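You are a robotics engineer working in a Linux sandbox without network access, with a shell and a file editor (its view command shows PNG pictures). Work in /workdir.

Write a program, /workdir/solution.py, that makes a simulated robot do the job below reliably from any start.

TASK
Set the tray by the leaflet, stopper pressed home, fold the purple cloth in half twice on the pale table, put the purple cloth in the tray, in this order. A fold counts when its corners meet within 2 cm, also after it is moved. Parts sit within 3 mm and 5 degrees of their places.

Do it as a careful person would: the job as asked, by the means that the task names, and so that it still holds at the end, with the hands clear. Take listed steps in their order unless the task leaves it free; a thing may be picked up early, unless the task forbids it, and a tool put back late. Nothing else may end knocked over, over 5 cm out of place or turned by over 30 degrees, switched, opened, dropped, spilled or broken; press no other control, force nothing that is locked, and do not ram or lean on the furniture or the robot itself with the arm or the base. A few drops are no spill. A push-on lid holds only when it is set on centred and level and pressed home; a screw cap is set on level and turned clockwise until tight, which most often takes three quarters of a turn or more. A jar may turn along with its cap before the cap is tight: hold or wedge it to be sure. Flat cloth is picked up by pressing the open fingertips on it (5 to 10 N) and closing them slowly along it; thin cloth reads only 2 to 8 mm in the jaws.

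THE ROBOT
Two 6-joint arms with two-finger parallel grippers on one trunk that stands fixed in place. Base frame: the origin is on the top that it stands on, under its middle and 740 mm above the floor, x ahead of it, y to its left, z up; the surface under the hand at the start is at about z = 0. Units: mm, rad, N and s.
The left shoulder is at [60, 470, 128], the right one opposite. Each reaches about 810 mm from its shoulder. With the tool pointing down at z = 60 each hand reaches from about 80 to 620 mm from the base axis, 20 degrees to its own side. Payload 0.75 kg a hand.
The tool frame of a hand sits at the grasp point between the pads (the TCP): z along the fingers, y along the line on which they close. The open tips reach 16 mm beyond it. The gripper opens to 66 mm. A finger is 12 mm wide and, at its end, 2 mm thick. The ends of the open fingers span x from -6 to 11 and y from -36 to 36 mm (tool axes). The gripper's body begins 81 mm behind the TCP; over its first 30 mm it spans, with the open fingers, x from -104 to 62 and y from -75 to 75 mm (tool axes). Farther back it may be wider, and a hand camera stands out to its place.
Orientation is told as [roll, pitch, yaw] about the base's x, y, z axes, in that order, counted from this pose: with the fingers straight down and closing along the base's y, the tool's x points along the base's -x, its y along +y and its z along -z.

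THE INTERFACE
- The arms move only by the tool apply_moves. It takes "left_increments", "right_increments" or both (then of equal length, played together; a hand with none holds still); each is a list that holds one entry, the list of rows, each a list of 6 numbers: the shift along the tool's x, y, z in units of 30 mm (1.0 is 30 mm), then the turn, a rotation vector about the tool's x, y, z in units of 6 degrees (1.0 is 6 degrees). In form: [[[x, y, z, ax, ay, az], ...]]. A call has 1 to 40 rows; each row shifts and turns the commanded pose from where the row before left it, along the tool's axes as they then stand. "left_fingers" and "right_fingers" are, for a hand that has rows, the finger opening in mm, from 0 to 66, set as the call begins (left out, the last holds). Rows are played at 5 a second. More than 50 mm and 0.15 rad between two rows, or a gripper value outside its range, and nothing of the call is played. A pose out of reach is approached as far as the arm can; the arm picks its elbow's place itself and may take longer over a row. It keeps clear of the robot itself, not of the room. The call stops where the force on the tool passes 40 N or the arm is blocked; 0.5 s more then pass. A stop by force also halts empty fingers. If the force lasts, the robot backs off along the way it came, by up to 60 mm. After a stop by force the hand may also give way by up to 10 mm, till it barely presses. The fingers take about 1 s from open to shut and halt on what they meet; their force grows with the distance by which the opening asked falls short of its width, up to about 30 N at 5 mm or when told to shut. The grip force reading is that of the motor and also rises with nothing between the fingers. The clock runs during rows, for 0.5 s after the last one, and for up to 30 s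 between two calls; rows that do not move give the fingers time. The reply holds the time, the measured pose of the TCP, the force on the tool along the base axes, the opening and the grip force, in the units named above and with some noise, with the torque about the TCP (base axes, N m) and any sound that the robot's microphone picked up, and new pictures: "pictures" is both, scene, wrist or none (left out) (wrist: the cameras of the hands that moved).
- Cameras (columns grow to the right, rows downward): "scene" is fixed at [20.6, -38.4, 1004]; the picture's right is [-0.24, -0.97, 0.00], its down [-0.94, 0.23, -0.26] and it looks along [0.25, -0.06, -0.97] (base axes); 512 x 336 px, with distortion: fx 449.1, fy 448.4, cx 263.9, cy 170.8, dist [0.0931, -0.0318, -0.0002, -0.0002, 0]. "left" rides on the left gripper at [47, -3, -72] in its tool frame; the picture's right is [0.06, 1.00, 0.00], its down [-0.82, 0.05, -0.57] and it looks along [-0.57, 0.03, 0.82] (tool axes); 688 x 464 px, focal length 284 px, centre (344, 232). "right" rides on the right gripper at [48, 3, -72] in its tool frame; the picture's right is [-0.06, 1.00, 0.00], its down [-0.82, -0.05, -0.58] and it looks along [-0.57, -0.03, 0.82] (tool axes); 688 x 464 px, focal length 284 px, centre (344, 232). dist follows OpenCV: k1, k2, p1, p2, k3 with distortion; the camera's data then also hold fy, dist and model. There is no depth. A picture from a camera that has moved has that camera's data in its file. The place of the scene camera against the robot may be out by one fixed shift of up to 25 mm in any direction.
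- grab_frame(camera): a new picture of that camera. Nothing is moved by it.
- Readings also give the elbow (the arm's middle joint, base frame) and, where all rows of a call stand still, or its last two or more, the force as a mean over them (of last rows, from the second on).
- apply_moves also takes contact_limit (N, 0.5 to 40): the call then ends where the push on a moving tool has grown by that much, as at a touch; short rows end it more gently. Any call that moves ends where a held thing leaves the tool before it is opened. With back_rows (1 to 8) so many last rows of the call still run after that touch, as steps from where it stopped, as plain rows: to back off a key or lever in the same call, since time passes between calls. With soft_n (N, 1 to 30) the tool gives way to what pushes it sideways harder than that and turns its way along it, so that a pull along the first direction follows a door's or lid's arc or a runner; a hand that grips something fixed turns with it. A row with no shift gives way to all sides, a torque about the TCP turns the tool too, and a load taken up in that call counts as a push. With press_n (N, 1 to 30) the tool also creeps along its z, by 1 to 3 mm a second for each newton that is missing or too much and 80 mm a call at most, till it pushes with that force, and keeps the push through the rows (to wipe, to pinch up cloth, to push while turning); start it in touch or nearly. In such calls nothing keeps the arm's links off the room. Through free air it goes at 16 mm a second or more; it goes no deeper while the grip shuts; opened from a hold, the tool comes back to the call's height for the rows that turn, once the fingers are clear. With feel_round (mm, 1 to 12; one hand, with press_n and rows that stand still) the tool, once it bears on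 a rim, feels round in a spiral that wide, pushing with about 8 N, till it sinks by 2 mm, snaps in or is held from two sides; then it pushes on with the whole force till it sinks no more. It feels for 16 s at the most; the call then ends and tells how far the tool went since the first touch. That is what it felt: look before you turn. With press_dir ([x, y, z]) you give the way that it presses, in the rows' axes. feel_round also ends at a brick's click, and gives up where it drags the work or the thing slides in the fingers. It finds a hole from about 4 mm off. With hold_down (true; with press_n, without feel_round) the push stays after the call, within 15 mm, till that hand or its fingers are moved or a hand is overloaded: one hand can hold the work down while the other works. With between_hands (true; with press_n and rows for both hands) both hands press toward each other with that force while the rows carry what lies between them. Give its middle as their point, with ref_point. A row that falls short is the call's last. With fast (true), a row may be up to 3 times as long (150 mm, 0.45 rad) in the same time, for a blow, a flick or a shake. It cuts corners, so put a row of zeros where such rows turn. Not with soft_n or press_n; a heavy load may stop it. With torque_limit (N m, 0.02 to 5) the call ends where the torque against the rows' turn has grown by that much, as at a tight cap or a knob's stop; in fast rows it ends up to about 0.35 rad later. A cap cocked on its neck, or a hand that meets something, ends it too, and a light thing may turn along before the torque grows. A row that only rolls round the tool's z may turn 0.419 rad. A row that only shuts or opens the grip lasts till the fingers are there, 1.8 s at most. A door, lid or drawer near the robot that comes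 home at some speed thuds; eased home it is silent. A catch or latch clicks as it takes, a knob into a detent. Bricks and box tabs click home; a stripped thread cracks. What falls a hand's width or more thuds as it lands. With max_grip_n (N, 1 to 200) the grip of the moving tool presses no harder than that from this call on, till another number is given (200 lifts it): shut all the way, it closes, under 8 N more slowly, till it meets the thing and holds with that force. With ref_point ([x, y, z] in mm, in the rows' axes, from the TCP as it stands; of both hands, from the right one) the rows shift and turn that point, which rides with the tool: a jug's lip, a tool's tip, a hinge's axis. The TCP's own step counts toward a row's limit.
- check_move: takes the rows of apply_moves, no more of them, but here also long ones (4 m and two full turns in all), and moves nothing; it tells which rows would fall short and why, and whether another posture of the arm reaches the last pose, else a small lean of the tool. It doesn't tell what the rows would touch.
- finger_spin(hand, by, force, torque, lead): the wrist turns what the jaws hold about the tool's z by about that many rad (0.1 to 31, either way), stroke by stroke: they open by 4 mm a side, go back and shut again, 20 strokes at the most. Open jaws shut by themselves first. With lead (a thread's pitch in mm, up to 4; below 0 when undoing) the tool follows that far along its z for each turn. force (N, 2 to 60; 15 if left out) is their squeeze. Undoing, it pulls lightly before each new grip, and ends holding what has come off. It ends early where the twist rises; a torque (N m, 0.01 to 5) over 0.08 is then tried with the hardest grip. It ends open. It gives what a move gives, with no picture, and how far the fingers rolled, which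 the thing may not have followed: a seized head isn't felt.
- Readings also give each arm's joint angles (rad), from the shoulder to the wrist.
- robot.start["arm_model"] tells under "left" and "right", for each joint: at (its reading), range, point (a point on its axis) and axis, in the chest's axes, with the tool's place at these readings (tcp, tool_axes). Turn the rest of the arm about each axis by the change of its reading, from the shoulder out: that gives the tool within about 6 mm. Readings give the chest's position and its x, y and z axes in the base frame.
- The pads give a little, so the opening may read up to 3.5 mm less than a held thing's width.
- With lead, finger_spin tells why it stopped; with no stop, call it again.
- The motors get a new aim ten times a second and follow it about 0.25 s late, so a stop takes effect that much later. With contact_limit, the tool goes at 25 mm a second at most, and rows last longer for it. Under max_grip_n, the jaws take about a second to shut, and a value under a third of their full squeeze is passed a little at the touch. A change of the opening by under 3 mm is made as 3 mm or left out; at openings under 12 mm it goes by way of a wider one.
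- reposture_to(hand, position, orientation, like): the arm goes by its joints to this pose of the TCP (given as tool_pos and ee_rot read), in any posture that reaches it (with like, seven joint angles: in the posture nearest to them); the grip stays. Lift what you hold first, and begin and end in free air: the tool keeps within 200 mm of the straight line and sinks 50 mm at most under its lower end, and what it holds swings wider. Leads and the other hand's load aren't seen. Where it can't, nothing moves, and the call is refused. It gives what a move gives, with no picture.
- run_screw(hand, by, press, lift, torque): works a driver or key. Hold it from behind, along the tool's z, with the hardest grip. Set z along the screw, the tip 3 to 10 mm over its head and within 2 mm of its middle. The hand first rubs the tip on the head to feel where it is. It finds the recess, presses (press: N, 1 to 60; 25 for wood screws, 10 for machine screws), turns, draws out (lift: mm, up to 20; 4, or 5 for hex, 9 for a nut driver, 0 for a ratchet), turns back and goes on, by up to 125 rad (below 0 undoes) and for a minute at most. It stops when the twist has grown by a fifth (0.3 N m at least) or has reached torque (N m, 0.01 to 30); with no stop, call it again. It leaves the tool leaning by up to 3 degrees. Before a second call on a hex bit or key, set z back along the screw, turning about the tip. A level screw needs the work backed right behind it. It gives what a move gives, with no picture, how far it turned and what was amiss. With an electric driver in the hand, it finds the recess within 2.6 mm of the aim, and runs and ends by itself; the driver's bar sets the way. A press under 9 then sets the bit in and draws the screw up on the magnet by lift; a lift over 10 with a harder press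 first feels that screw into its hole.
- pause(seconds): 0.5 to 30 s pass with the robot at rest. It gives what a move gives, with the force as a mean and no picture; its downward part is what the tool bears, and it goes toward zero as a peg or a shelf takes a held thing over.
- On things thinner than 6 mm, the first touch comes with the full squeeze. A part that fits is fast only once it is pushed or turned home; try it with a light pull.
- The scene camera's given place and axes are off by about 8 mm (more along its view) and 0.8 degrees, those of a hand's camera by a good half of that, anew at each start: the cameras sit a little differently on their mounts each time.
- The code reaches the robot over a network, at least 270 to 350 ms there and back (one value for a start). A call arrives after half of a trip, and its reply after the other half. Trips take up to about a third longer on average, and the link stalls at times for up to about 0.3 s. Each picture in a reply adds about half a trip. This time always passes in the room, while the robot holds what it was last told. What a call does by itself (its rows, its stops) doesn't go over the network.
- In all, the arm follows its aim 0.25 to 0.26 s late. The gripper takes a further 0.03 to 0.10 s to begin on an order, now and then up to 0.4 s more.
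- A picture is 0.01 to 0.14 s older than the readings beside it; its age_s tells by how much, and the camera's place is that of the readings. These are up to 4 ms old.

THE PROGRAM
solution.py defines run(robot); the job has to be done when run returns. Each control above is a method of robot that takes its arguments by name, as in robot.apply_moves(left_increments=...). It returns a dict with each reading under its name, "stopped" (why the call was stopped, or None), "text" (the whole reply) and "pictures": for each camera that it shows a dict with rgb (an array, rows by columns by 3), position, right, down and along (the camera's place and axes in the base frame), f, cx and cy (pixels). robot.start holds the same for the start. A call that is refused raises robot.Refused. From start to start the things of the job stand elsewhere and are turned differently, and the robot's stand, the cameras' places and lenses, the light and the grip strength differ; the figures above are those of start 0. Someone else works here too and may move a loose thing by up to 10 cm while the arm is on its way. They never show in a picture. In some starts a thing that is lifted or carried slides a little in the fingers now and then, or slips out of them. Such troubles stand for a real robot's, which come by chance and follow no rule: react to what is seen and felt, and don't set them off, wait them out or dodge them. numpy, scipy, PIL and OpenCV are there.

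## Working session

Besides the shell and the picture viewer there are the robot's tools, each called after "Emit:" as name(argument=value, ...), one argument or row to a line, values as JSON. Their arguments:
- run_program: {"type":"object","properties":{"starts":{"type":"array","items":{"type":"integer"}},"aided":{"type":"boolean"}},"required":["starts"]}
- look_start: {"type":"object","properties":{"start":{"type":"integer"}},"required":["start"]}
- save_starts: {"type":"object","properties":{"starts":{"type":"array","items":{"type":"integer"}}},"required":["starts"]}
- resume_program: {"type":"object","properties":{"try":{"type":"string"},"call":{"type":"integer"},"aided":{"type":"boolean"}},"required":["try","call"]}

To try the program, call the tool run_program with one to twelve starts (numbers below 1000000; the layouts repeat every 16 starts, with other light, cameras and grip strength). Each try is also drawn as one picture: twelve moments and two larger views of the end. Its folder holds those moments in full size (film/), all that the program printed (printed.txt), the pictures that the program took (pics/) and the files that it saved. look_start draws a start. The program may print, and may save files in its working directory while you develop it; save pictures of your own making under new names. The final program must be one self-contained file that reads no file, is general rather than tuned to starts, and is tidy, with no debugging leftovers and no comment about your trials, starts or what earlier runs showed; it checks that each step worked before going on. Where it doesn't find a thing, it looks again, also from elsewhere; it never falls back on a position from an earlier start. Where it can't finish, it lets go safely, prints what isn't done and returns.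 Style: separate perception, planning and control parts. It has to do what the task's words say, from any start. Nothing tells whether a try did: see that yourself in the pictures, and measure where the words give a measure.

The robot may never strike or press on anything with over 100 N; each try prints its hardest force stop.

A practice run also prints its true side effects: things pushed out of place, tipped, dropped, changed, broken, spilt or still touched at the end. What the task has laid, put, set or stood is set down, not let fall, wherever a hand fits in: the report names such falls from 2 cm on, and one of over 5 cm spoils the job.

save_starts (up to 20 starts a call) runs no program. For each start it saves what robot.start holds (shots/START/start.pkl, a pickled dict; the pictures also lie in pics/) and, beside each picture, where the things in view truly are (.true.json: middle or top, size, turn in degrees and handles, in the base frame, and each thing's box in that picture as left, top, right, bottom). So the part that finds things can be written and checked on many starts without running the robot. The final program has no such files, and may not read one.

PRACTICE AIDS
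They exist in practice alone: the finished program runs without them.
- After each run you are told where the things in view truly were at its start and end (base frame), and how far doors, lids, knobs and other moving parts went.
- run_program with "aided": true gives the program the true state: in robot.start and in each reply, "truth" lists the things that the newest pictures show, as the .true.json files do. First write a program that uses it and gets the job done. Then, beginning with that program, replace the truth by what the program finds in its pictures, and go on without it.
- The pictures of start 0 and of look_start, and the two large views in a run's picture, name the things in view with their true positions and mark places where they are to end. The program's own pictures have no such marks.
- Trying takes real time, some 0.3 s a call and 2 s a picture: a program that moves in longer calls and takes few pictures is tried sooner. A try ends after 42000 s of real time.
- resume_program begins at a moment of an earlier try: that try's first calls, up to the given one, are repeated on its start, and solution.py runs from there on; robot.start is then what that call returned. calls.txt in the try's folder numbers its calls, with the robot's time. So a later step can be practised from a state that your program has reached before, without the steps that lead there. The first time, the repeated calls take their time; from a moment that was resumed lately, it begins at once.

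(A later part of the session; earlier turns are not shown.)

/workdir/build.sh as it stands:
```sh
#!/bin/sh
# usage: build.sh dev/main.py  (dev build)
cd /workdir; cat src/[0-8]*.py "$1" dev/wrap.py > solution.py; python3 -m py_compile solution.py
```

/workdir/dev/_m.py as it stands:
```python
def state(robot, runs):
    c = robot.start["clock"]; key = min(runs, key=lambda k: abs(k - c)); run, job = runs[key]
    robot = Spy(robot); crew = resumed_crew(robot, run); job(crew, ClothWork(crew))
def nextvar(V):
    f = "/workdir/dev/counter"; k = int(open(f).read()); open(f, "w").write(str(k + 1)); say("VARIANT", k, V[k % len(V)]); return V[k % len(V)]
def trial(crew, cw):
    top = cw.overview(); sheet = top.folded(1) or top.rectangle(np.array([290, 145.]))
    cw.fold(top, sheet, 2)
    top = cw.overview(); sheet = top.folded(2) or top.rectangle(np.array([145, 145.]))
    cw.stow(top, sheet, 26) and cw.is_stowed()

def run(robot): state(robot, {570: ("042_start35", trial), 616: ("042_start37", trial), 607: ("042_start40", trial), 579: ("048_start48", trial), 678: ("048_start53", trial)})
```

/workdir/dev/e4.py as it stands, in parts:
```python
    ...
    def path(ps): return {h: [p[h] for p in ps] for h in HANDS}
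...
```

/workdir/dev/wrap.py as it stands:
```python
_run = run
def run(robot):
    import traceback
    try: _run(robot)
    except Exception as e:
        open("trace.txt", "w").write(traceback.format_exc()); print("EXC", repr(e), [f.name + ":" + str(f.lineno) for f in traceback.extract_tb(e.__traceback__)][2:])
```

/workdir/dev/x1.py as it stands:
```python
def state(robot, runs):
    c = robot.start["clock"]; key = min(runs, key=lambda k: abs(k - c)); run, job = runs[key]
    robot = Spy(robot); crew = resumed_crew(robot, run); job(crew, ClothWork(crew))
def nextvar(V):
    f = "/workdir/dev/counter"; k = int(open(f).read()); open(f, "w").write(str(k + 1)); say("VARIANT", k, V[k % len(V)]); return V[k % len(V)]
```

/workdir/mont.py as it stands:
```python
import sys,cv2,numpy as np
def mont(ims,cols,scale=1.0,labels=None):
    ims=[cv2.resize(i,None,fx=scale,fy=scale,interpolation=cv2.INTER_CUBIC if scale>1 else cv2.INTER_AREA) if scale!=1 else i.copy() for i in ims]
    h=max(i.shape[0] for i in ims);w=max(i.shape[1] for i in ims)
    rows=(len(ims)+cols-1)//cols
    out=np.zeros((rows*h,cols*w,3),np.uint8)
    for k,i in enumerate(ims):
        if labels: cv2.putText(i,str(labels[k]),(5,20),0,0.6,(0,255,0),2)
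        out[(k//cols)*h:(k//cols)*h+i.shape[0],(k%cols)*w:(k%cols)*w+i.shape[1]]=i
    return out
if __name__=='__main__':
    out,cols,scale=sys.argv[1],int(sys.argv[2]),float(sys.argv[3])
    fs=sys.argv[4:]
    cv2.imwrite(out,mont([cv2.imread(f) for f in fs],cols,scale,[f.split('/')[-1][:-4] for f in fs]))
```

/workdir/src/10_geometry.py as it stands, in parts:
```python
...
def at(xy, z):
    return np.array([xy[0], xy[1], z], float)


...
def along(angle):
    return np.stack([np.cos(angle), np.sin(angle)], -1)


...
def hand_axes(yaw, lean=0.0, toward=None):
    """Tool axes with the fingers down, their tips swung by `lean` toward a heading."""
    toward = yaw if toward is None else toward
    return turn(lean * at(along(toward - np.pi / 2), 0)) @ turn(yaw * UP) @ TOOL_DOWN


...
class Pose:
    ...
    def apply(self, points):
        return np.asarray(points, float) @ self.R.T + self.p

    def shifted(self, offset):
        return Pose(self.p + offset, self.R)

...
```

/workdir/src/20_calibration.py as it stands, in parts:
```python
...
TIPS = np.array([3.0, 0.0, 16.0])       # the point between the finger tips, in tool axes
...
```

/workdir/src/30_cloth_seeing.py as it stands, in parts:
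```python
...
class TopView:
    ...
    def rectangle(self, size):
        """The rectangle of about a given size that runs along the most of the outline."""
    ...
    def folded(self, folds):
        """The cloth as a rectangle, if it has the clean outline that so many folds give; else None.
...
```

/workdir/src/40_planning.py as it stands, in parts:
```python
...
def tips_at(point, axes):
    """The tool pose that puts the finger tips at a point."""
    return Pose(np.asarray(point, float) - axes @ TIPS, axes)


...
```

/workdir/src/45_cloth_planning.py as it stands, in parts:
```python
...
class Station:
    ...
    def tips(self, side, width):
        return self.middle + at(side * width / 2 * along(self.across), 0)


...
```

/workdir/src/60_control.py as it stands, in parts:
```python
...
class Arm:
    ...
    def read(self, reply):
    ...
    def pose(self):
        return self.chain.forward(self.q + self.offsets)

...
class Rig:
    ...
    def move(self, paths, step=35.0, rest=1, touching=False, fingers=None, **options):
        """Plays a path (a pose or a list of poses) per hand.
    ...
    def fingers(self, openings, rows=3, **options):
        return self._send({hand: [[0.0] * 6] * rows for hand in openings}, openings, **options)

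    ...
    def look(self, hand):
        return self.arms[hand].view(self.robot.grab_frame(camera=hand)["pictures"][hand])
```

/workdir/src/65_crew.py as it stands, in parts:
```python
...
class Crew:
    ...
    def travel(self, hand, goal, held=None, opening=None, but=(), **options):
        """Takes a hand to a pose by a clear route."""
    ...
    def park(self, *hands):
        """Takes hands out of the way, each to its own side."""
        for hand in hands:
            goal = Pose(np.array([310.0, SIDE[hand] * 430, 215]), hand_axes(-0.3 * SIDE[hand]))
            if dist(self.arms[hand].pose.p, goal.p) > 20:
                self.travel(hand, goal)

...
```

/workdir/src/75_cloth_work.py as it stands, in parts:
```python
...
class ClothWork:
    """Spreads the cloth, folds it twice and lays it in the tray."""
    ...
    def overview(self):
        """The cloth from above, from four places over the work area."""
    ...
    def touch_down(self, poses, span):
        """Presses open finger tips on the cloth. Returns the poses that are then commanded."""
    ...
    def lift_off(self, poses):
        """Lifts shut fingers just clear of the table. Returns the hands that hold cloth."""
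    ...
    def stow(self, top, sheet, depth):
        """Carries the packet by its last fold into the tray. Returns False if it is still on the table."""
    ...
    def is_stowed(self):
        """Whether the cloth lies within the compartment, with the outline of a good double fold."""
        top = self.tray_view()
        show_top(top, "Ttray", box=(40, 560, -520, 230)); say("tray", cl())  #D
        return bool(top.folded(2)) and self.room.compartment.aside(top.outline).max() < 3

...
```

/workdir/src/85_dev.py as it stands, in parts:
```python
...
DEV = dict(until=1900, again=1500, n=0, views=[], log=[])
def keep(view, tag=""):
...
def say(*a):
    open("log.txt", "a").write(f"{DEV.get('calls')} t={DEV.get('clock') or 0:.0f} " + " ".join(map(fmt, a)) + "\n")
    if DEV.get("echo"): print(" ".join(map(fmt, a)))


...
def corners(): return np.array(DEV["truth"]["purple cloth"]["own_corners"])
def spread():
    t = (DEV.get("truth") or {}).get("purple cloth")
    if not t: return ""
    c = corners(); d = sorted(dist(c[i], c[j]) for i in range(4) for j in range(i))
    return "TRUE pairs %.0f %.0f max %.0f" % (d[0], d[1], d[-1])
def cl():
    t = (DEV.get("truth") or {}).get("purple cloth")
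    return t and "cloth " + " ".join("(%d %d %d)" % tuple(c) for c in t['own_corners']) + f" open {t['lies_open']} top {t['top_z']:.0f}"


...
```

View /workdir/v/a.png

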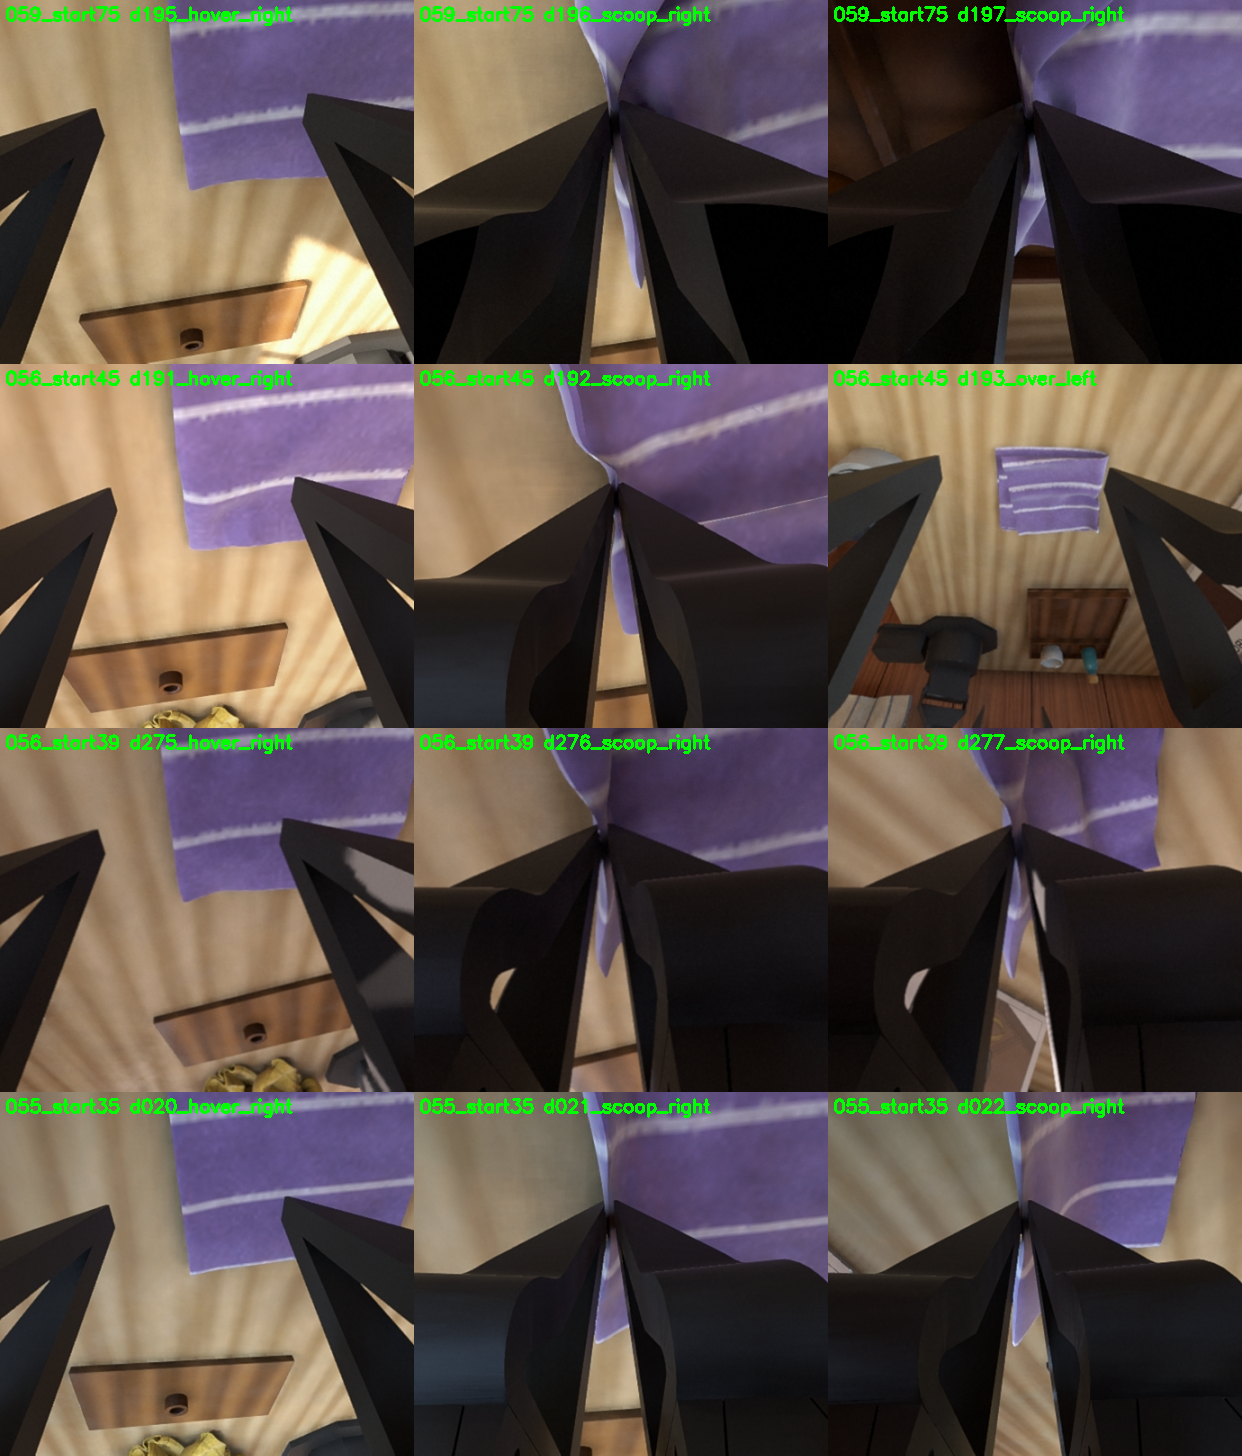

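```bash
cd /workdir
cat > dev/x7.py <<'E'
def my_scoop(self, pose, outward, span):
    V = DEV["V"]; arm = self.arms["right"]
    def snap(tag):
        keep(self.rig.look("left"), "side"); keep(self.rig.look("right"), "own"); say(tag, arm.opening, arm.tips, arm.force, cl())
    edge = pose.apply(TIPS)
    self.crew.travel("left", tips_at(at(edge[:2] + (-15, 135), 30), hand_axes(-np.pi / 2, 0.95)), opening=66)
    anchor, lead = pose.apply(TIPS)[:2] - span / 2 * along(outward), 0.0
    snap("before")
    down = self.touch_down({"right": pose}, span)["right"]
    snap("down")
    for opening in np.linspace(span, 14, 5)[1:]:
        goal = down.shifted(at(((opening - span) / 2 - lead) * along(outward), 0))
        self.rig.move({"right": goal}, fingers={"right": opening}, touching=True)
        creep = (arm.tips[:2] - anchor) @ along(outward) - arm.opening / 2
        lead = np.clip(lead + 0.7 * creep, -4, 6)
        snap("step %.1f" % creep)
    goal = goal.shifted(at(-4 * along(outward), 0))
    self.rig.move({"right": goal}, fingers={"right": 0}, touching=True, rest=4)
    snap("shut")
    self.rig.fingers({"right": 0}, rows=2)
    self.lift_off({"right": arm.pose})
    snap("lifted"); say("scooped", arm.opening, spread())
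    self.crew.park("left")

def trial(crew, cw):
    DEV["V"] = V = nextvar([dict(depth=26)])
    ClothWork.scoop = my_scoop
    top = cw.overview(); sheet = top.folded(2) or top.rectangle(np.array([145, 145.]))
    cw.stow(top, sheet, V["depth"]) and cw.is_stowed()

def run(robot): state(robot, {880: ("059_start75", trial), 851: ("056_start45", trial)})
E
echo 0 > dev/counter; cat dev/x1.py dev/x7.py > dev/_m.py; ./build.sh dev/_m.py; cat dev/dryc.py; cat dev/dc2.py; sed -n 1,200p dev/lib.py | grep -n "class Mock" ; grep -h "^34[0-9] " runs/059_start75/log.txt | cut -c1-100; sed -n 340,346p runs/059_start75/calls.txt | cut -c1-100
```

```text
import sys; __name__ = "x"
exec(open('/workdir/dev/dry.py').read())
def show_top(*a, **k): pass
def scene(*a): pass
_TV = TopView
def fake_top(poly):
    t = _TV.__new__(_TV); m = np.zeros(_TV.SIZE, np.uint8); cv2.fillPoly(m, [(np.array(poly) - _TV.CORNER)[:, ::-1].astype(np.int32)], 1)
    t.cloth = m > 0; t.bare = ~t.cloth; t.depth = ndimage.distance_transform_edt(t.cloth) - ndimage.distance_transform_edt(t.bare); t.outline = max(cv2.findContours(m, 0, 1)[0], key=len)[:, 0, ::-1] + _TV.CORNER; return t
POLY = [None]; RNG = np.random.default_rng(1)
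def TopView(views, level=0, d=0): return fake_top(POLY[0])
DEV["clock"] = 0
def wrapm(name, after=None, before=None):
    f = getattr(ClothWork, name)
    def g(s, *a, **k):
        before and before(s, *a, **k); r = f(s, *a, **k); after and after(s, *a, **k); return r
    setattr(ClothWork, name, g)
def box(c, u, v, yaw=0.0): s = Slab((0, 0, 0), np.array(c, float), yaw); return [s.point(a * u, b * v) for a, b in QUADRANTS]
def a1(s, paths, *a, **k):
    h = list(paths)[0]; y = s.centre[1]
    if len(paths) == 1 and abs(paths[h][-1][2] - 50) < 1: p = s.arms[h].tips[:2]; d = SIDE[h]; POLY[0] = p + np.array([(0, 0), (70, -285 * d), (0, -355 * d), (-70, -285 * d)])
    if len(paths) == 2 and abs(paths[h][-1][2] - 20) < 1: e = paths[h][-1][0]; POLY[0] = [(e, y + 215), (e - 215, y), (e, y - 215)]
_TV.weave = lambda s, p, r: (np.pi / 2 if r > 100 else RNG.choice([1, -1]) * np.pi / 4) + RNG.uniform(-.05, .05)
def a3(s, folds, width):
    d = plan_drape(s.room, folds); d.end = d.path[-1][:2]; u = along(d.way); n = (120, 73, 73)[folds]
    POLY[0] = box(d.end + ((60, 60, 36)[folds] - n) * u, *((120, 145), (145, 73), (73, 73))[folds], RNG.uniform(-.08, .08))
def a4(s, *a): b = s.room.compartment; POLY[0] = box(b.centre, 73, 73, b.yaw)
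def a5(s, *a): s.arms["right"].opening = 3.8
wrapm("carry", a1); wrapm("drape", a3); wrapm("stow", a4); wrapm("scoop", a5)
def hands_gap(crew):
    a, b = (crew.arms[h].pose.apply(hand_points(crew.arms[h].opening)) for h in HANDS); return cKDTree(a).query(b)[0].min()
def watch(crew):
    send = crew.rig._send; worst = [999, 999]
    def f(rows, fingers=None, **o):
        n = len(next(iter(rows.values())))
        for k in range(n):
            r = send({h: v[k:k + 1] for h, v in rows.items()}, fingers, **o)
            if k % 2 == 0 or k == n - 1:
                c = culprit(crew); g = hands_gap(crew), c[0]
                for i in (0, 1):
                    if g[i] < worst[i]: worst[i] = round(g[i]); worst.append((i, [q.name for q in traceback.extract_stack() if q.name not in ("g", "f", "move", "each", "<module>", "job", "fold_and_stow")] + [c[1:]]))
        return r
    crew.rig._send = f; return worst
def ready(k):
    crew, T = fake_crew(k); w = TrayWork.__new__(TrayWork); w.room = crew.room
    for s in SEATS: crew.room.parts[s] = w.home(s)
    POLY[0] = np.array(T["purple cloth"]["corners"])[:, :2]; crew.park(*HANDS); crew.room.cloth = None; return crew
def each(job):
  for k in eval(sys.argv[1]):
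    try:
        crew = ready(k); worst = watch(crew); cw = ClothWork(crew); r = job(cw)
        print(k, "ok", r, cw.centre, crew.rig.robot.rows, worst[:2], [[w[1] for w in worst[2:] if w[0] == i][-1] for i in (0, 1) if worst[i] < (22, 8)[i]])
    except Exception as e: print(k, "EXC", repr(e), [f.name + ":" + str(f.lineno) for f in traceback.extract_tb(e.__traceback__) if f.name != "g"][2:])
def culprit(crew):
    r = crew.room; out = []
    for h, a in crew.arms.items():
        P = a.pose.apply(hand_points(a.opening))
        d = dict(table=a.pose.apply(HAND_BODY)[:, 2].min() - 8, pole=(np.hypot(P[:, 0], P[:, 1]) - np.where(P[:, 2] < 110, 48, 28)).min(), leaf=r.leaflet.distance(P).min(), tray=np.maximum(r.tray.distance(P), -r.compartment.aside(P)).min(), parts=min(p.distance(P).min() for p in r.parts.values()), board=r.board.distance(P).min() if r.board else 999, shirt=r.shirt.distance(P).min() if r.shirt else 999)
        k = min(d, key=d.get); out.append((d[k], h, k, a.tips.round()))
    return min(out, key=lambda o: o[0])
exec(open('/workdir/dev/dryc.py').read())
def job(cw):
    cw.spread(cw.wide_view())
    top = cw.overview(); s = top.opened
    for h, side in SIDE.items(): cw.stroke_out(h, Corner(s.point(-s.size[0] / 2, side * s.size[1] / 2), s.yaw - side * np.pi / 4), 15)
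    return cw.fold_and_stow(lambda: None)
each(job)
35:class Mock:
340 t=867 overview cloth (186 -72 10) (182 -66 8) (183 -76 1) (193 -76 1) open 0.26 top 15
340 t=867 sheet 2 [258 -0.5] [5.0 1.0] 4.71 0.959 [4.6 4.6 1.8 5.4] [2.1 1.7 1.7 2.2] TRUE pairs 7 1
343 t=880 confirm flask [371 -448 41] tilt 0 sup 0.54 | err [4.0 -0.0 -3.0] 0 [-1.1 4.2 -3.0]
343 t=880 confirm stopper [372 -453 81] tilt 0 sup 0.67 | err [5.1 -4.7 0.0] 0 [0.0 -0.4 0.0]
343 t=880 confirm bowl [276 -439 30] tilt 0 sup 0.79 | err [5.0 -4.3 1.5] 0 [0.6 0.6 0.0]
346 t=894 changed 30
340 867.0 s apply_moves
341 874.6 s apply_moves
342 877.2 s apply_moves
343 879.8 s apply_moves
344 884.0 s apply_moves
345 892.5 s apply_moves
346 893.6 s apply_moves
```

Emit:
resume_program(
  try="059_start75",
  call=343,
  aided=true,
)

```text
start 75: the program ran to its end; ended at 970 s after 46 calls; force stops 0; side effects: none; picture: runs/060_start75/film.png
truly, at the start (base frame, mm): compress tray middle [328.0, -339.0, 11.0], turned -98.0 degrees; teal flask middle [430.0, 79.0, 36.0], turned -140.0 degrees; dipping bowl middle [225.0, 319.0, 29.0], turned -139.0 degrees; cork stopper middle [318.0, 284.0, 21.0], turned -85.0 degrees; purple cloth middle [321.0, 78.0, 18.0], its own corners [[363.0, 110.0, 1.0], [337.0, -11.0, 1.0], [326.0, 122.0, 30.0], [320.0, 204.0, 3.0]], 24% lying open; pale table top [335.0, -10.0, 0.0], turned -90.0 degrees; tray top [334.0, -294.0, 8.0], turned -98.0 degrees; small board middle [308.0, 284.0, 10.0], turned -85.0 degrees; leaflet middle [611.0, -11.0, 133.0], turned -89.0 degrees; yellow t-shirt middle [323.0, 495.0, 35.0], its own corners (two of the hem, then the upper outer ends) [[262.0, 493.0, 2.0], [320.0, 498.0, 1.0], [357.0, 402.0,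 1.0], [280.0, 566.0, 1.0]], the middle of its top edge [407.0, 481.0, 2.0], 19% lying open
truly, at the end (base frame, mm): compress tray middle [329.0, -340.0, 11.0], turned -98.0 degrees; teal flask middle [367.0, -448.0, 44.0], turned 113.0 degrees; dipping bowl middle [271.0, -435.0, 29.0], turned 115.0 degrees; cork stopper middle [367.0, -448.0, 81.0], turned 161.0 degrees; purple cloth middle [325.0, -298.0, 11.0], its own corners [[257.0, -229.0, 17.0], [265.0, -225.0, 16.0], [257.0, -223.0, 10.0], [258.0, -229.0, 9.0]], 26% lying open; pale table top [335.0, -10.0, 0.0], turned -90.0 degrees; tray top [335.0, -296.0, 8.0], turned -98.0 degrees; yellow t-shirt middle [323.0, 495.0, 35.0], its own corners (two of the hem, then the upper outer ends) [[262.0, 493.0, 2.0], [320.0, 498.0, 1.0], [357.0, 402.0, 1.0], [280.0, 566.0, 1.0]], the middle of its top edge [407.0, 481.0, 2.0], 19% lying open; small board middle [307.0, 284.0, 10.0], turned -85.0 degrees; leaflet middle [611.0, -11.0, 133.0], turned -89.0 degrees
```

```bash
cd /workdir; cut -c1-170 runs/060_start75/log.txt | grep -v holding; cat > dev/g9.py <<'E'
import sys,glob,cv2,numpy as np
sys.path.insert(0,'.')
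from mont import mont
ims=[];L=[]
for d in sys.argv[1].split(','):
    for f in sorted(glob.glob(f'runs/{d}*/d*side*.png')):
        ims.append(cv2.imread(f)[70:220,230:450]); L.append(f.split('/')[-1][1:4])
cv2.imwrite('v/a.png',mont(ims,4,1.6,L))
E
python3 dev/g9.py 060
```

```text
None t=880 VARIANT 0 {'depth': 26}
2 t=890 overview cloth (186 -72 10) (182 -66 8) (183 -76 1) (193 -76 1) open 0.26 top 15
2 t=890 sheet 2 [258 -0.7] [4.5 0.5] 4.71 0.964 [4.1 4.1 2.3 5.6] [1.6 1.4 2.2 2.4] TRUE pairs 7 10 max 16
5 t=898 changed 13
9 t=908 before 65.6 [324 5.0 61] [0.9 1.8 3.1] cloth (186 -72 10) (182 -66 8) (183 -76 1) (193 -76 1) open 0.26 top 15
15 t=915 down 34.3 [325 4.6 3.7] [2.5 2.3 10.3] cloth (186 -72 10) (182 -66 8) (183 -76 1) (193 -76 1) open 0.26 top 15
18 t=917 step 3.1 29.6 [325 3.7 3.4] [8.8 12.1 1.7] cloth (188 -71 9) (183 -66 8) (183 -76 1) (193 -76 1) open 0.26 top 17
21 t=919 step 1.2 24.5 [321 3.7 3.0] [8.6 11.7 0.4] cloth (188 -71 9) (183 -66 8) (183 -76 1) (193 -76 1) open 0.26 top 16
24 t=921 step -1.3 19.7 [316 3.4 2.8] [8.8 12.2 1.6] cloth (187 -72 9) (182 -66 8) (182 -76 1) (192 -76 1) open 0.26 top 16
27 t=924 step -0.9 13.9 [313 3.2 3.1] [1.0 0.0 4.7] cloth (187 -72 9) (182 -66 8) (183 -76 1) (192 -76 1) open 0.25 top 15
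30 t=926 shut 3.1 [307 5.9 7.6] [7.2 11.9 3.8] cloth (188 -73 9) (183 -68 8) (184 -78 1) (193 -78 1) open 0.24 top 25
34 t=930 lifted 2.4 [305 6.1 16.5] [-0.8 -1.3 -4.2] cloth (196 -79 10) (191 -74 9) (192 -83 1) (201 -83 1) open 0.23 top 37
34 t=930 scooped 2.4 TRUE pairs 7 9 max 16
39 t=951 over TRUE pairs 5 8 max 11 cloth (257 -228 17) (265 -224 16) (256 -223 10) (257 -228 9) open 0.22 top 43
46 t=970 tray cloth (257 -229 17) (265 -225 16) (257 -223 10) (258 -229 9) open 0.26 top 24
46 t=970 sheet 2 [334 -305] [3.0 3.0] -2.15 0.926 [1.6 1.2 3.0 2.4] [1.8 2.4 2.9 2.5] TRUE pairs 6 8 max 11
```

View /workdir/v/a.png

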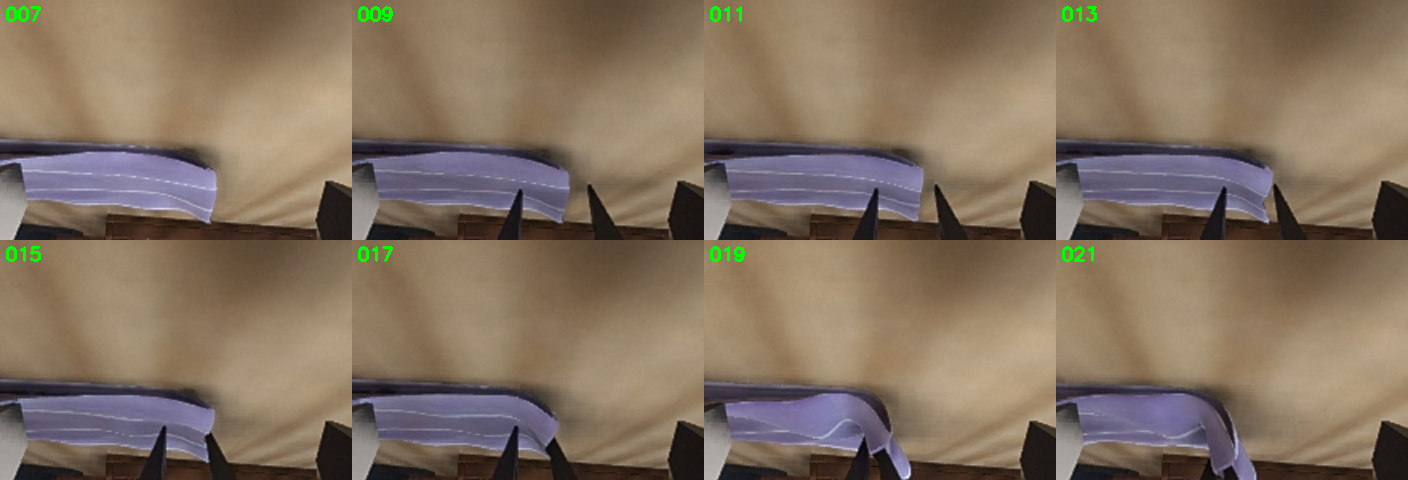

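```bash
cd /workdir; python3 - <<'E'
s=open('dev/x7.py').read()
s=s.replace("nextvar([dict(depth=26)])","nextvar([dict(depth=31), dict(depth=15), dict(depth=20)])")
s=s.replace('keep(self.rig.look("right"), "own"); ','')
open('dev/x7.py','w').write(s)
s=open('dev/g9.py').read().replace("[70:220,230:450]","[135:235,250:430][::-1,::-1]").replace("ims,4,1.6","ims,8,1.0")
open('dev/g9.py','w').write(s)
E
echo 0 > dev/counter; cat dev/x1.py dev/x7.py > dev/_m.py; ./build.sh dev/_m.py
```

```text
(no output)
```

Emit:
resume_program(
  try="059_start75",
  call=343,
  aided=true,
)

```text
start 75: the program ran to its end; ended at 971 s after 39 calls; force stops 0; side effects: none; picture: runs/061_start75/film.png
truly, at the start (base frame, mm): compress tray middle [328.0, -339.0, 11.0], turned -98.0 degrees; teal flask middle [430.0, 79.0, 36.0], turned -140.0 degrees; dipping bowl middle [225.0, 319.0, 29.0], turned -139.0 degrees; cork stopper middle [318.0, 284.0, 21.0], turned -85.0 degrees; purple cloth middle [321.0, 78.0, 18.0], its own corners [[363.0, 110.0, 1.0], [337.0, -11.0, 1.0], [326.0, 122.0, 30.0], [320.0, 204.0, 3.0]], 24% lying open; pale table top [335.0, -10.0, 0.0], turned -90.0 degrees; tray top [334.0, -294.0, 8.0], turned -98.0 degrees; small board middle [308.0, 284.0, 10.0], turned -85.0 degrees; leaflet middle [611.0, -11.0, 133.0], turned -89.0 degrees; yellow t-shirt middle [323.0, 495.0, 35.0], its own corners (two of the hem, then the upper outer ends) [[262.0, 493.0, 2.0], [320.0, 498.0, 1.0], [357.0, 402.0, 1.0], [280.0, 566.0, 1.0]], the middle of its top edge [407.0, 481.0, 2.0], 19% lying open
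truly, at the end (base frame, mm): compress tray middle [329.0, -340.0, 11.0], turned -98.0 degrees; teal flask middle [367.0, -448.0, 44.0], turned 113.0 degrees; dipping bowl middle [271.0, -435.0, 29.0], turned 115.0 degrees; cork stopper middle [367.0, -448.0, 81.0], turned 161.0 degrees; purple cloth middle [321.0, -317.0, 11.0], its own corners [[250.0, -259.0, 12.0], [273.0, -236.0, 20.0], [262.0, -233.0, 10.0], [262.0, -237.0, 9.0]], 27% lying open; pale table top [335.0, -10.0, 0.0], turned -90.0 degrees; tray top [335.0, -296.0, 8.0], turned -98.0 degrees; yellow t-shirt middle [323.0, 495.0, 35.0], its own corners (two of the hem, then the upper outer ends) [[262.0, 493.0, 2.0], [320.0, 498.0, 1.0], [357.0, 402.0, 1.0], [280.0, 566.0, 1.0]], the middle of its top edge [407.0, 481.0, 2.0], 19% lying open; small board middle [307.0, 284.0, 10.0], turned -85.0 degrees; leaflet middle [611.0, -11.0, 133.0], turned -89.0 degrees
```

Emit:
resume_program(
  try="059_start75",
  call=343,
  aided=true,
)

```text
start 75: the program ran to its end; ended at 966 s after 37 calls; force stops 0; side effects: none; picture: runs/062_start75/film.png
truly, at the start (base frame, mm): compress tray middle [328.0, -339.0, 11.0], turned -98.0 degrees; teal flask middle [430.0, 79.0, 36.0], turned -140.0 degrees; dipping bowl middle [225.0, 319.0, 29.0], turned -139.0 degrees; cork stopper middle [318.0, 284.0, 21.0], turned -85.0 degrees; purple cloth middle [321.0, 78.0, 18.0], its own corners [[363.0, 110.0, 1.0], [337.0, -11.0, 1.0], [326.0, 122.0, 30.0], [320.0, 204.0, 3.0]], 24% lying open; pale table top [335.0, -10.0, 0.0], turned -90.0 degrees; tray top [334.0, -294.0, 8.0], turned -98.0 degrees; small board middle [308.0, 284.0, 10.0], turned -85.0 degrees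; leaflet middle [611.0, -11.0, 133.0], turned -89.0 degrees; yellow t-shirt middle [323.0, 495.0, 35.0], its own corners (two of the hem, then the upper outer ends) [[262.0, 493.0, 2.0], [320.0, 498.0, 1.0], [357.0, 402.0, 1.0], [280.0, 566.0, 1.0]], the middle of its top edge [407.0, 481.0, 2.0], 19% lying open
truly, at the end (base frame, mm): compress tray middle [329.0, -340.0, 11.0], turned -98.0 degrees; teal flask middle [367.0, -448.0, 44.0], turned 113.0 degrees; dipping bowl middle [271.0, -435.0, 29.0], turned 115.0 degrees; cork stopper middle [367.0, -448.0, 81.0], turned 161.0 degrees; purple cloth middle [330.0, -284.0, 11.0], its own corners [[273.0, -208.0, 17.0], [278.0, -206.0, 16.0], [268.0, -204.0, 9.0], [266.0, -212.0, 9.0]], 26% lying open; pale table top [335.0, -10.0, 0.0], turned -90.0 degrees; tray top [335.0, -296.0, 8.0], turned -98.0 degrees; yellow t-shirt middle [323.0, 495.0, 35.0], its own corners (two of the hem, then the upper outer ends) [[262.0, 493.0, 2.0], [320.0, 498.0, 1.0], [357.0, 402.0, 1.0], [280.0, 566.0, 1.0]], the middle of its top edge [407.0, 481.0, 2.0], 19% lying open; small board middle [307.0, 284.0, 10.0], turned -85.0 degrees; leaflet middle [611.0, -11.0, 133.0], turned -89.0 degrees
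```

Emit:
resume_program(
  try="059_start75",
  call=343,
  aided=true,
)

```text
start 75: the program ran to its end; ended at 967 s after 39 calls; force stops 0; side effects: none; picture: runs/063_start75/film.png
truly, at the start (base frame, mm): compress tray middle [328.0, -339.0, 11.0], turned -98.0 degrees; teal flask middle [430.0, 79.0, 36.0], turned -140.0 degrees; dipping bowl middle [225.0, 319.0, 29.0], turned -139.0 degrees; cork stopper middle [318.0, 284.0, 21.0], turned -85.0 degrees; purple cloth middle [321.0, 78.0, 18.0], its own corners [[363.0, 110.0, 1.0], [337.0, -11.0, 1.0], [326.0, 122.0, 30.0], [320.0, 204.0, 3.0]], 24% lying open; pale table top [335.0, -10.0, 0.0], turned -90.0 degrees; tray top [334.0, -294.0, 8.0], turned -98.0 degrees; small board middle [308.0, 284.0, 10.0], turned -85.0 degrees; leaflet middle [611.0, -11.0, 133.0], turned -89.0 degrees; yellow t-shirt middle [323.0, 495.0, 35.0], its own corners (two of the hem, then the upper outer ends) [[262.0, 493.0, 2.0], [320.0, 498.0, 1.0], [357.0, 402.0, 1.0], [280.0, 566.0, 1.0]], the middle of its top edge [407.0, 481.0, 2.0], 19% lying open
truly, at the end (base frame, mm): compress tray middle [329.0, -340.0, 11.0], turned -98.0 degrees; teal flask middle [367.0, -448.0, 44.0], turned 113.0 degrees; dipping bowl middle [271.0, -435.0, 29.0], turned 115.0 degrees; cork stopper middle [367.0, -448.0, 81.0], turned 161.0 degrees; purple cloth middle [331.0, -289.0, 11.0], its own corners [[273.0, -212.0, 18.0], [277.0, -211.0, 16.0], [267.0, -211.0, 9.0], [266.0, -218.0, 9.0]], 26% lying open; pale table top [335.0, -10.0, 0.0], turned -90.0 degrees; tray top [335.0, -296.0, 8.0], turned -98.0 degrees; yellow t-shirt middle [323.0, 495.0, 35.0], its own corners (two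 of the hem, then the upper outer ends) [[262.0, 493.0, 2.0], [320.0, 498.0, 1.0], [357.0, 402.0, 1.0], [280.0, 566.0, 1.0]], the middle of its top edge [407.0, 481.0, 2.0], 19% lying open; small board middle [307.0, 284.0, 10.0], turned -85.0 degrees; leaflet middle [611.0, -11.0, 133.0], turned -89.0 degrees
```

```bash
cd /workdir; for r in 061 062 063; do cut -c1-150 runs/${r}_start75/log.txt | grep -v "holding\|changed\|overview\|before" | sed 's/open 0.*//'; done; python3 dev/g9.py 061,062,063
```

```text
None t=880 VARIANT 0 {'depth': 31}
2 t=890 sheet 2 [258 -0.6] [5.0 0.5] 4.86 0.962 [4.5 4.3 2.2 5.4] [1.8 1.5 1.9 2.2] TRUE pairs 7 10 max 16
14 t=916 down 39.1 [323 4.8 3.6] [2.4 3.8 12.8] cloth (186 -72 10) (182 -66 8) (183 -76 1) (193 -76 1) 
16 t=917 step 1.6 34 [322 6.0 3.0] [5.1 8.5 -1.2] cloth (187 -71 9) (182 -66 8) (183 -76 1) (193 -76 1) 
18 t=919 step 1.1 27.2 [318 4.5 3.2] [9.3 12.2 1.3] cloth (188 -72 9) (182 -66 8) (182 -76 1) (192 -76 1) 
20 t=920 step -0.4 20.4 [313 4.4 2.8] [9.4 12.3 1.5] cloth (189 -75 8) (179 -67 9) (180 -77 1) (189 -77 1) 
22 t=922 step -0.7 13.9 [309 4.5 3.0] [6.8 9.8 0.8] cloth (192 -78 8) (177 -68 10) (177 -78 1) (187 -78 1) 
24 t=924 shut 2.4 [306 5.1 5.8] [7.6 11.8 3.0] cloth (197 -80 7) (176 -67 10) (177 -78 1) (186 -78 1) 
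27 t=928 lifted 2.4 [306 4.4 15.2] [1.5 3.2 -3.5] cloth (197 -80 7) (176 -67 10) (176 -78 1) (185 -78 1) 
27 t=928 scooped 2.4 TRUE pairs 9 14 max 25
32 t=948 over TRUE pairs 4 15 max 35 cloth (249 -236 12) (271 -210 20) (260 -208 10) (261 -212 9) 
39 t=971 tray cloth (250 -259 12) (273 -236 20) (262 -233 10) (262 -237 9) 
39 t=971 sheet 2 [330 -322] [4.0 4.0] -7.85 0.827 [1.3 2.4 4.6 3.6] [2.8 7.1 2.8 1.5] TRUE pairs 4 15 max 33
None t=880 VARIANT 1 {'depth': 15}
2 t=890 sheet 2 [258 -0.6] [4.5 0.5] 4.71 0.96 [4.2 4.6 2.2 5.2] [1.9 2.1 2.1 2.3] TRUE pairs 7 10 max 16
12 t=914 down 23.5 [330 6.6 3.7] [4.9 7.1 13.9] cloth (186 -72 10) (182 -66 8) (183 -76 1) (193 -76 1) 
14 t=916 step 2.4 20.7 [331 6.6 3.6] [9.2 12.6 1.8] cloth (188 -71 10) (184 -66 9) (184 -75 1) (193 -76 1) 
16 t=917 step 0.3 20.7 [329 5.6 3.6] [10.0 13.1 1.6] cloth (188 -71 10) (184 -66 9) (184 -75 1) (193 -76 1) 
18 t=919 step 1.9 17 [328 5.4 3.1] [9.5 11.5 11.6] cloth (188 -71 10) (184 -66 9) (184 -75 1) (193 -76 1) 
20 t=921 step -1.2 13.9 [324 5.6 2.9] [6.9 8.3 0.9] cloth (189 -71 9) (185 -65 8) (185 -75 1) (194 -75 1) 
22 t=923 shut 3.7 [319 7.0 9.0] [8.0 11.8 4.9] cloth (189 -71 9) (185 -66 8) (185 -75 1) (194 -75 1) 
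25 t=926 lifted 3.1 [319 7.2 18.5] [-0.6 -1.7 -3.8] cloth (189 -71 9) (185 -66 8) (185 -75 1) (194 -75 1) 
25 t=926 scooped 3.1 TRUE pairs 6 9 max 15
30 t=947 over TRUE pairs 6 7 max 16 cloth (273 -209 17) (278 -206 17) (268 -205 9) (266 -212 9) 
37 t=965 tray cloth (273 -208 17) (278 -206 16) (268 -204 9) (266 -212 9) 
37 t=965 sheet 2 [340 -291] [3.5 2.0] -7.15 0.95 [-1.0 0.5 2.4 3.0] [2.4 2.1 1.9 2.5] TRUE pairs 5 8 max 15
None t=880 VARIANT 2 {'depth': 20}
2 t=890 sheet 2 [258 -0.7] [4.5 0.5] 4.86 0.963 [4.2 4.1 1.6 5.2] [1.7 1.6 1.8 2.4] TRUE pairs 7 10 max 16
14 t=916 down 27.9 [327 5.7 3.6] [5.2 5.5 14.7] cloth (186 -72 10) (182 -66 8) (183 -76 1) (193 -76 1) 
16 t=917 step 2.9 25.2 [328 5.6 3.3] [7.6 11.0 13.0] cloth (188 -71 10) (183 -66 9) (184 -76 1) (193 -76 1) 
18 t=919 step 1.0 22.1 [325 4.2 3.0] [9.5 13.4 2.7] cloth (189 -71 10) (184 -66 9) (185 -75 1) (194 -75 1) 
20 t=921 step -0.1 15.6 [321 4.4 3.1] [6.1 5.4 0.6] cloth (188 -71 10) (184 -66 9) (184 -75 1) (193 -76 1) 
22 t=922 step -1.4 13.9 [319 5.2 3.1] [-3.6 -8.9 3.0] cloth (188 -71 10) (184 -66 9) (184 -75 1) (193 -76 1) 
24 t=924 shut 3.7 [316 4.8 3.2] [7.9 11.2 2.3] cloth (189 -71 10) (184 -66 9) (185 -76 1) (194 -76 1) 
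27 t=928 lifted 3.4 [316 4.8 12.4] [4.5 6.3 -2.4] cloth (188 -71 10) (184 -66 9) (185 -76 1) (194 -76 1) 
27 t=928 scooped 3.4 TRUE pairs 6 9 max 16
32 t=948 over TRUE pairs 5 7 max 15 cloth (273 -212 18) (277 -211 16) (267 -211 9) (266 -218 9) 
39 t=967 tray cloth (273 -212 18) (277 -211 16) (267 -211 9) (266 -218 9) 
39 t=967 sheet 2 [341 -295] [3.0 2.0] -6.72 0.948 [-1.5 2.4 1.3 3.2] [2.6 1.2 1.8 2.2] TRUE pairs 5 7 max 15
```

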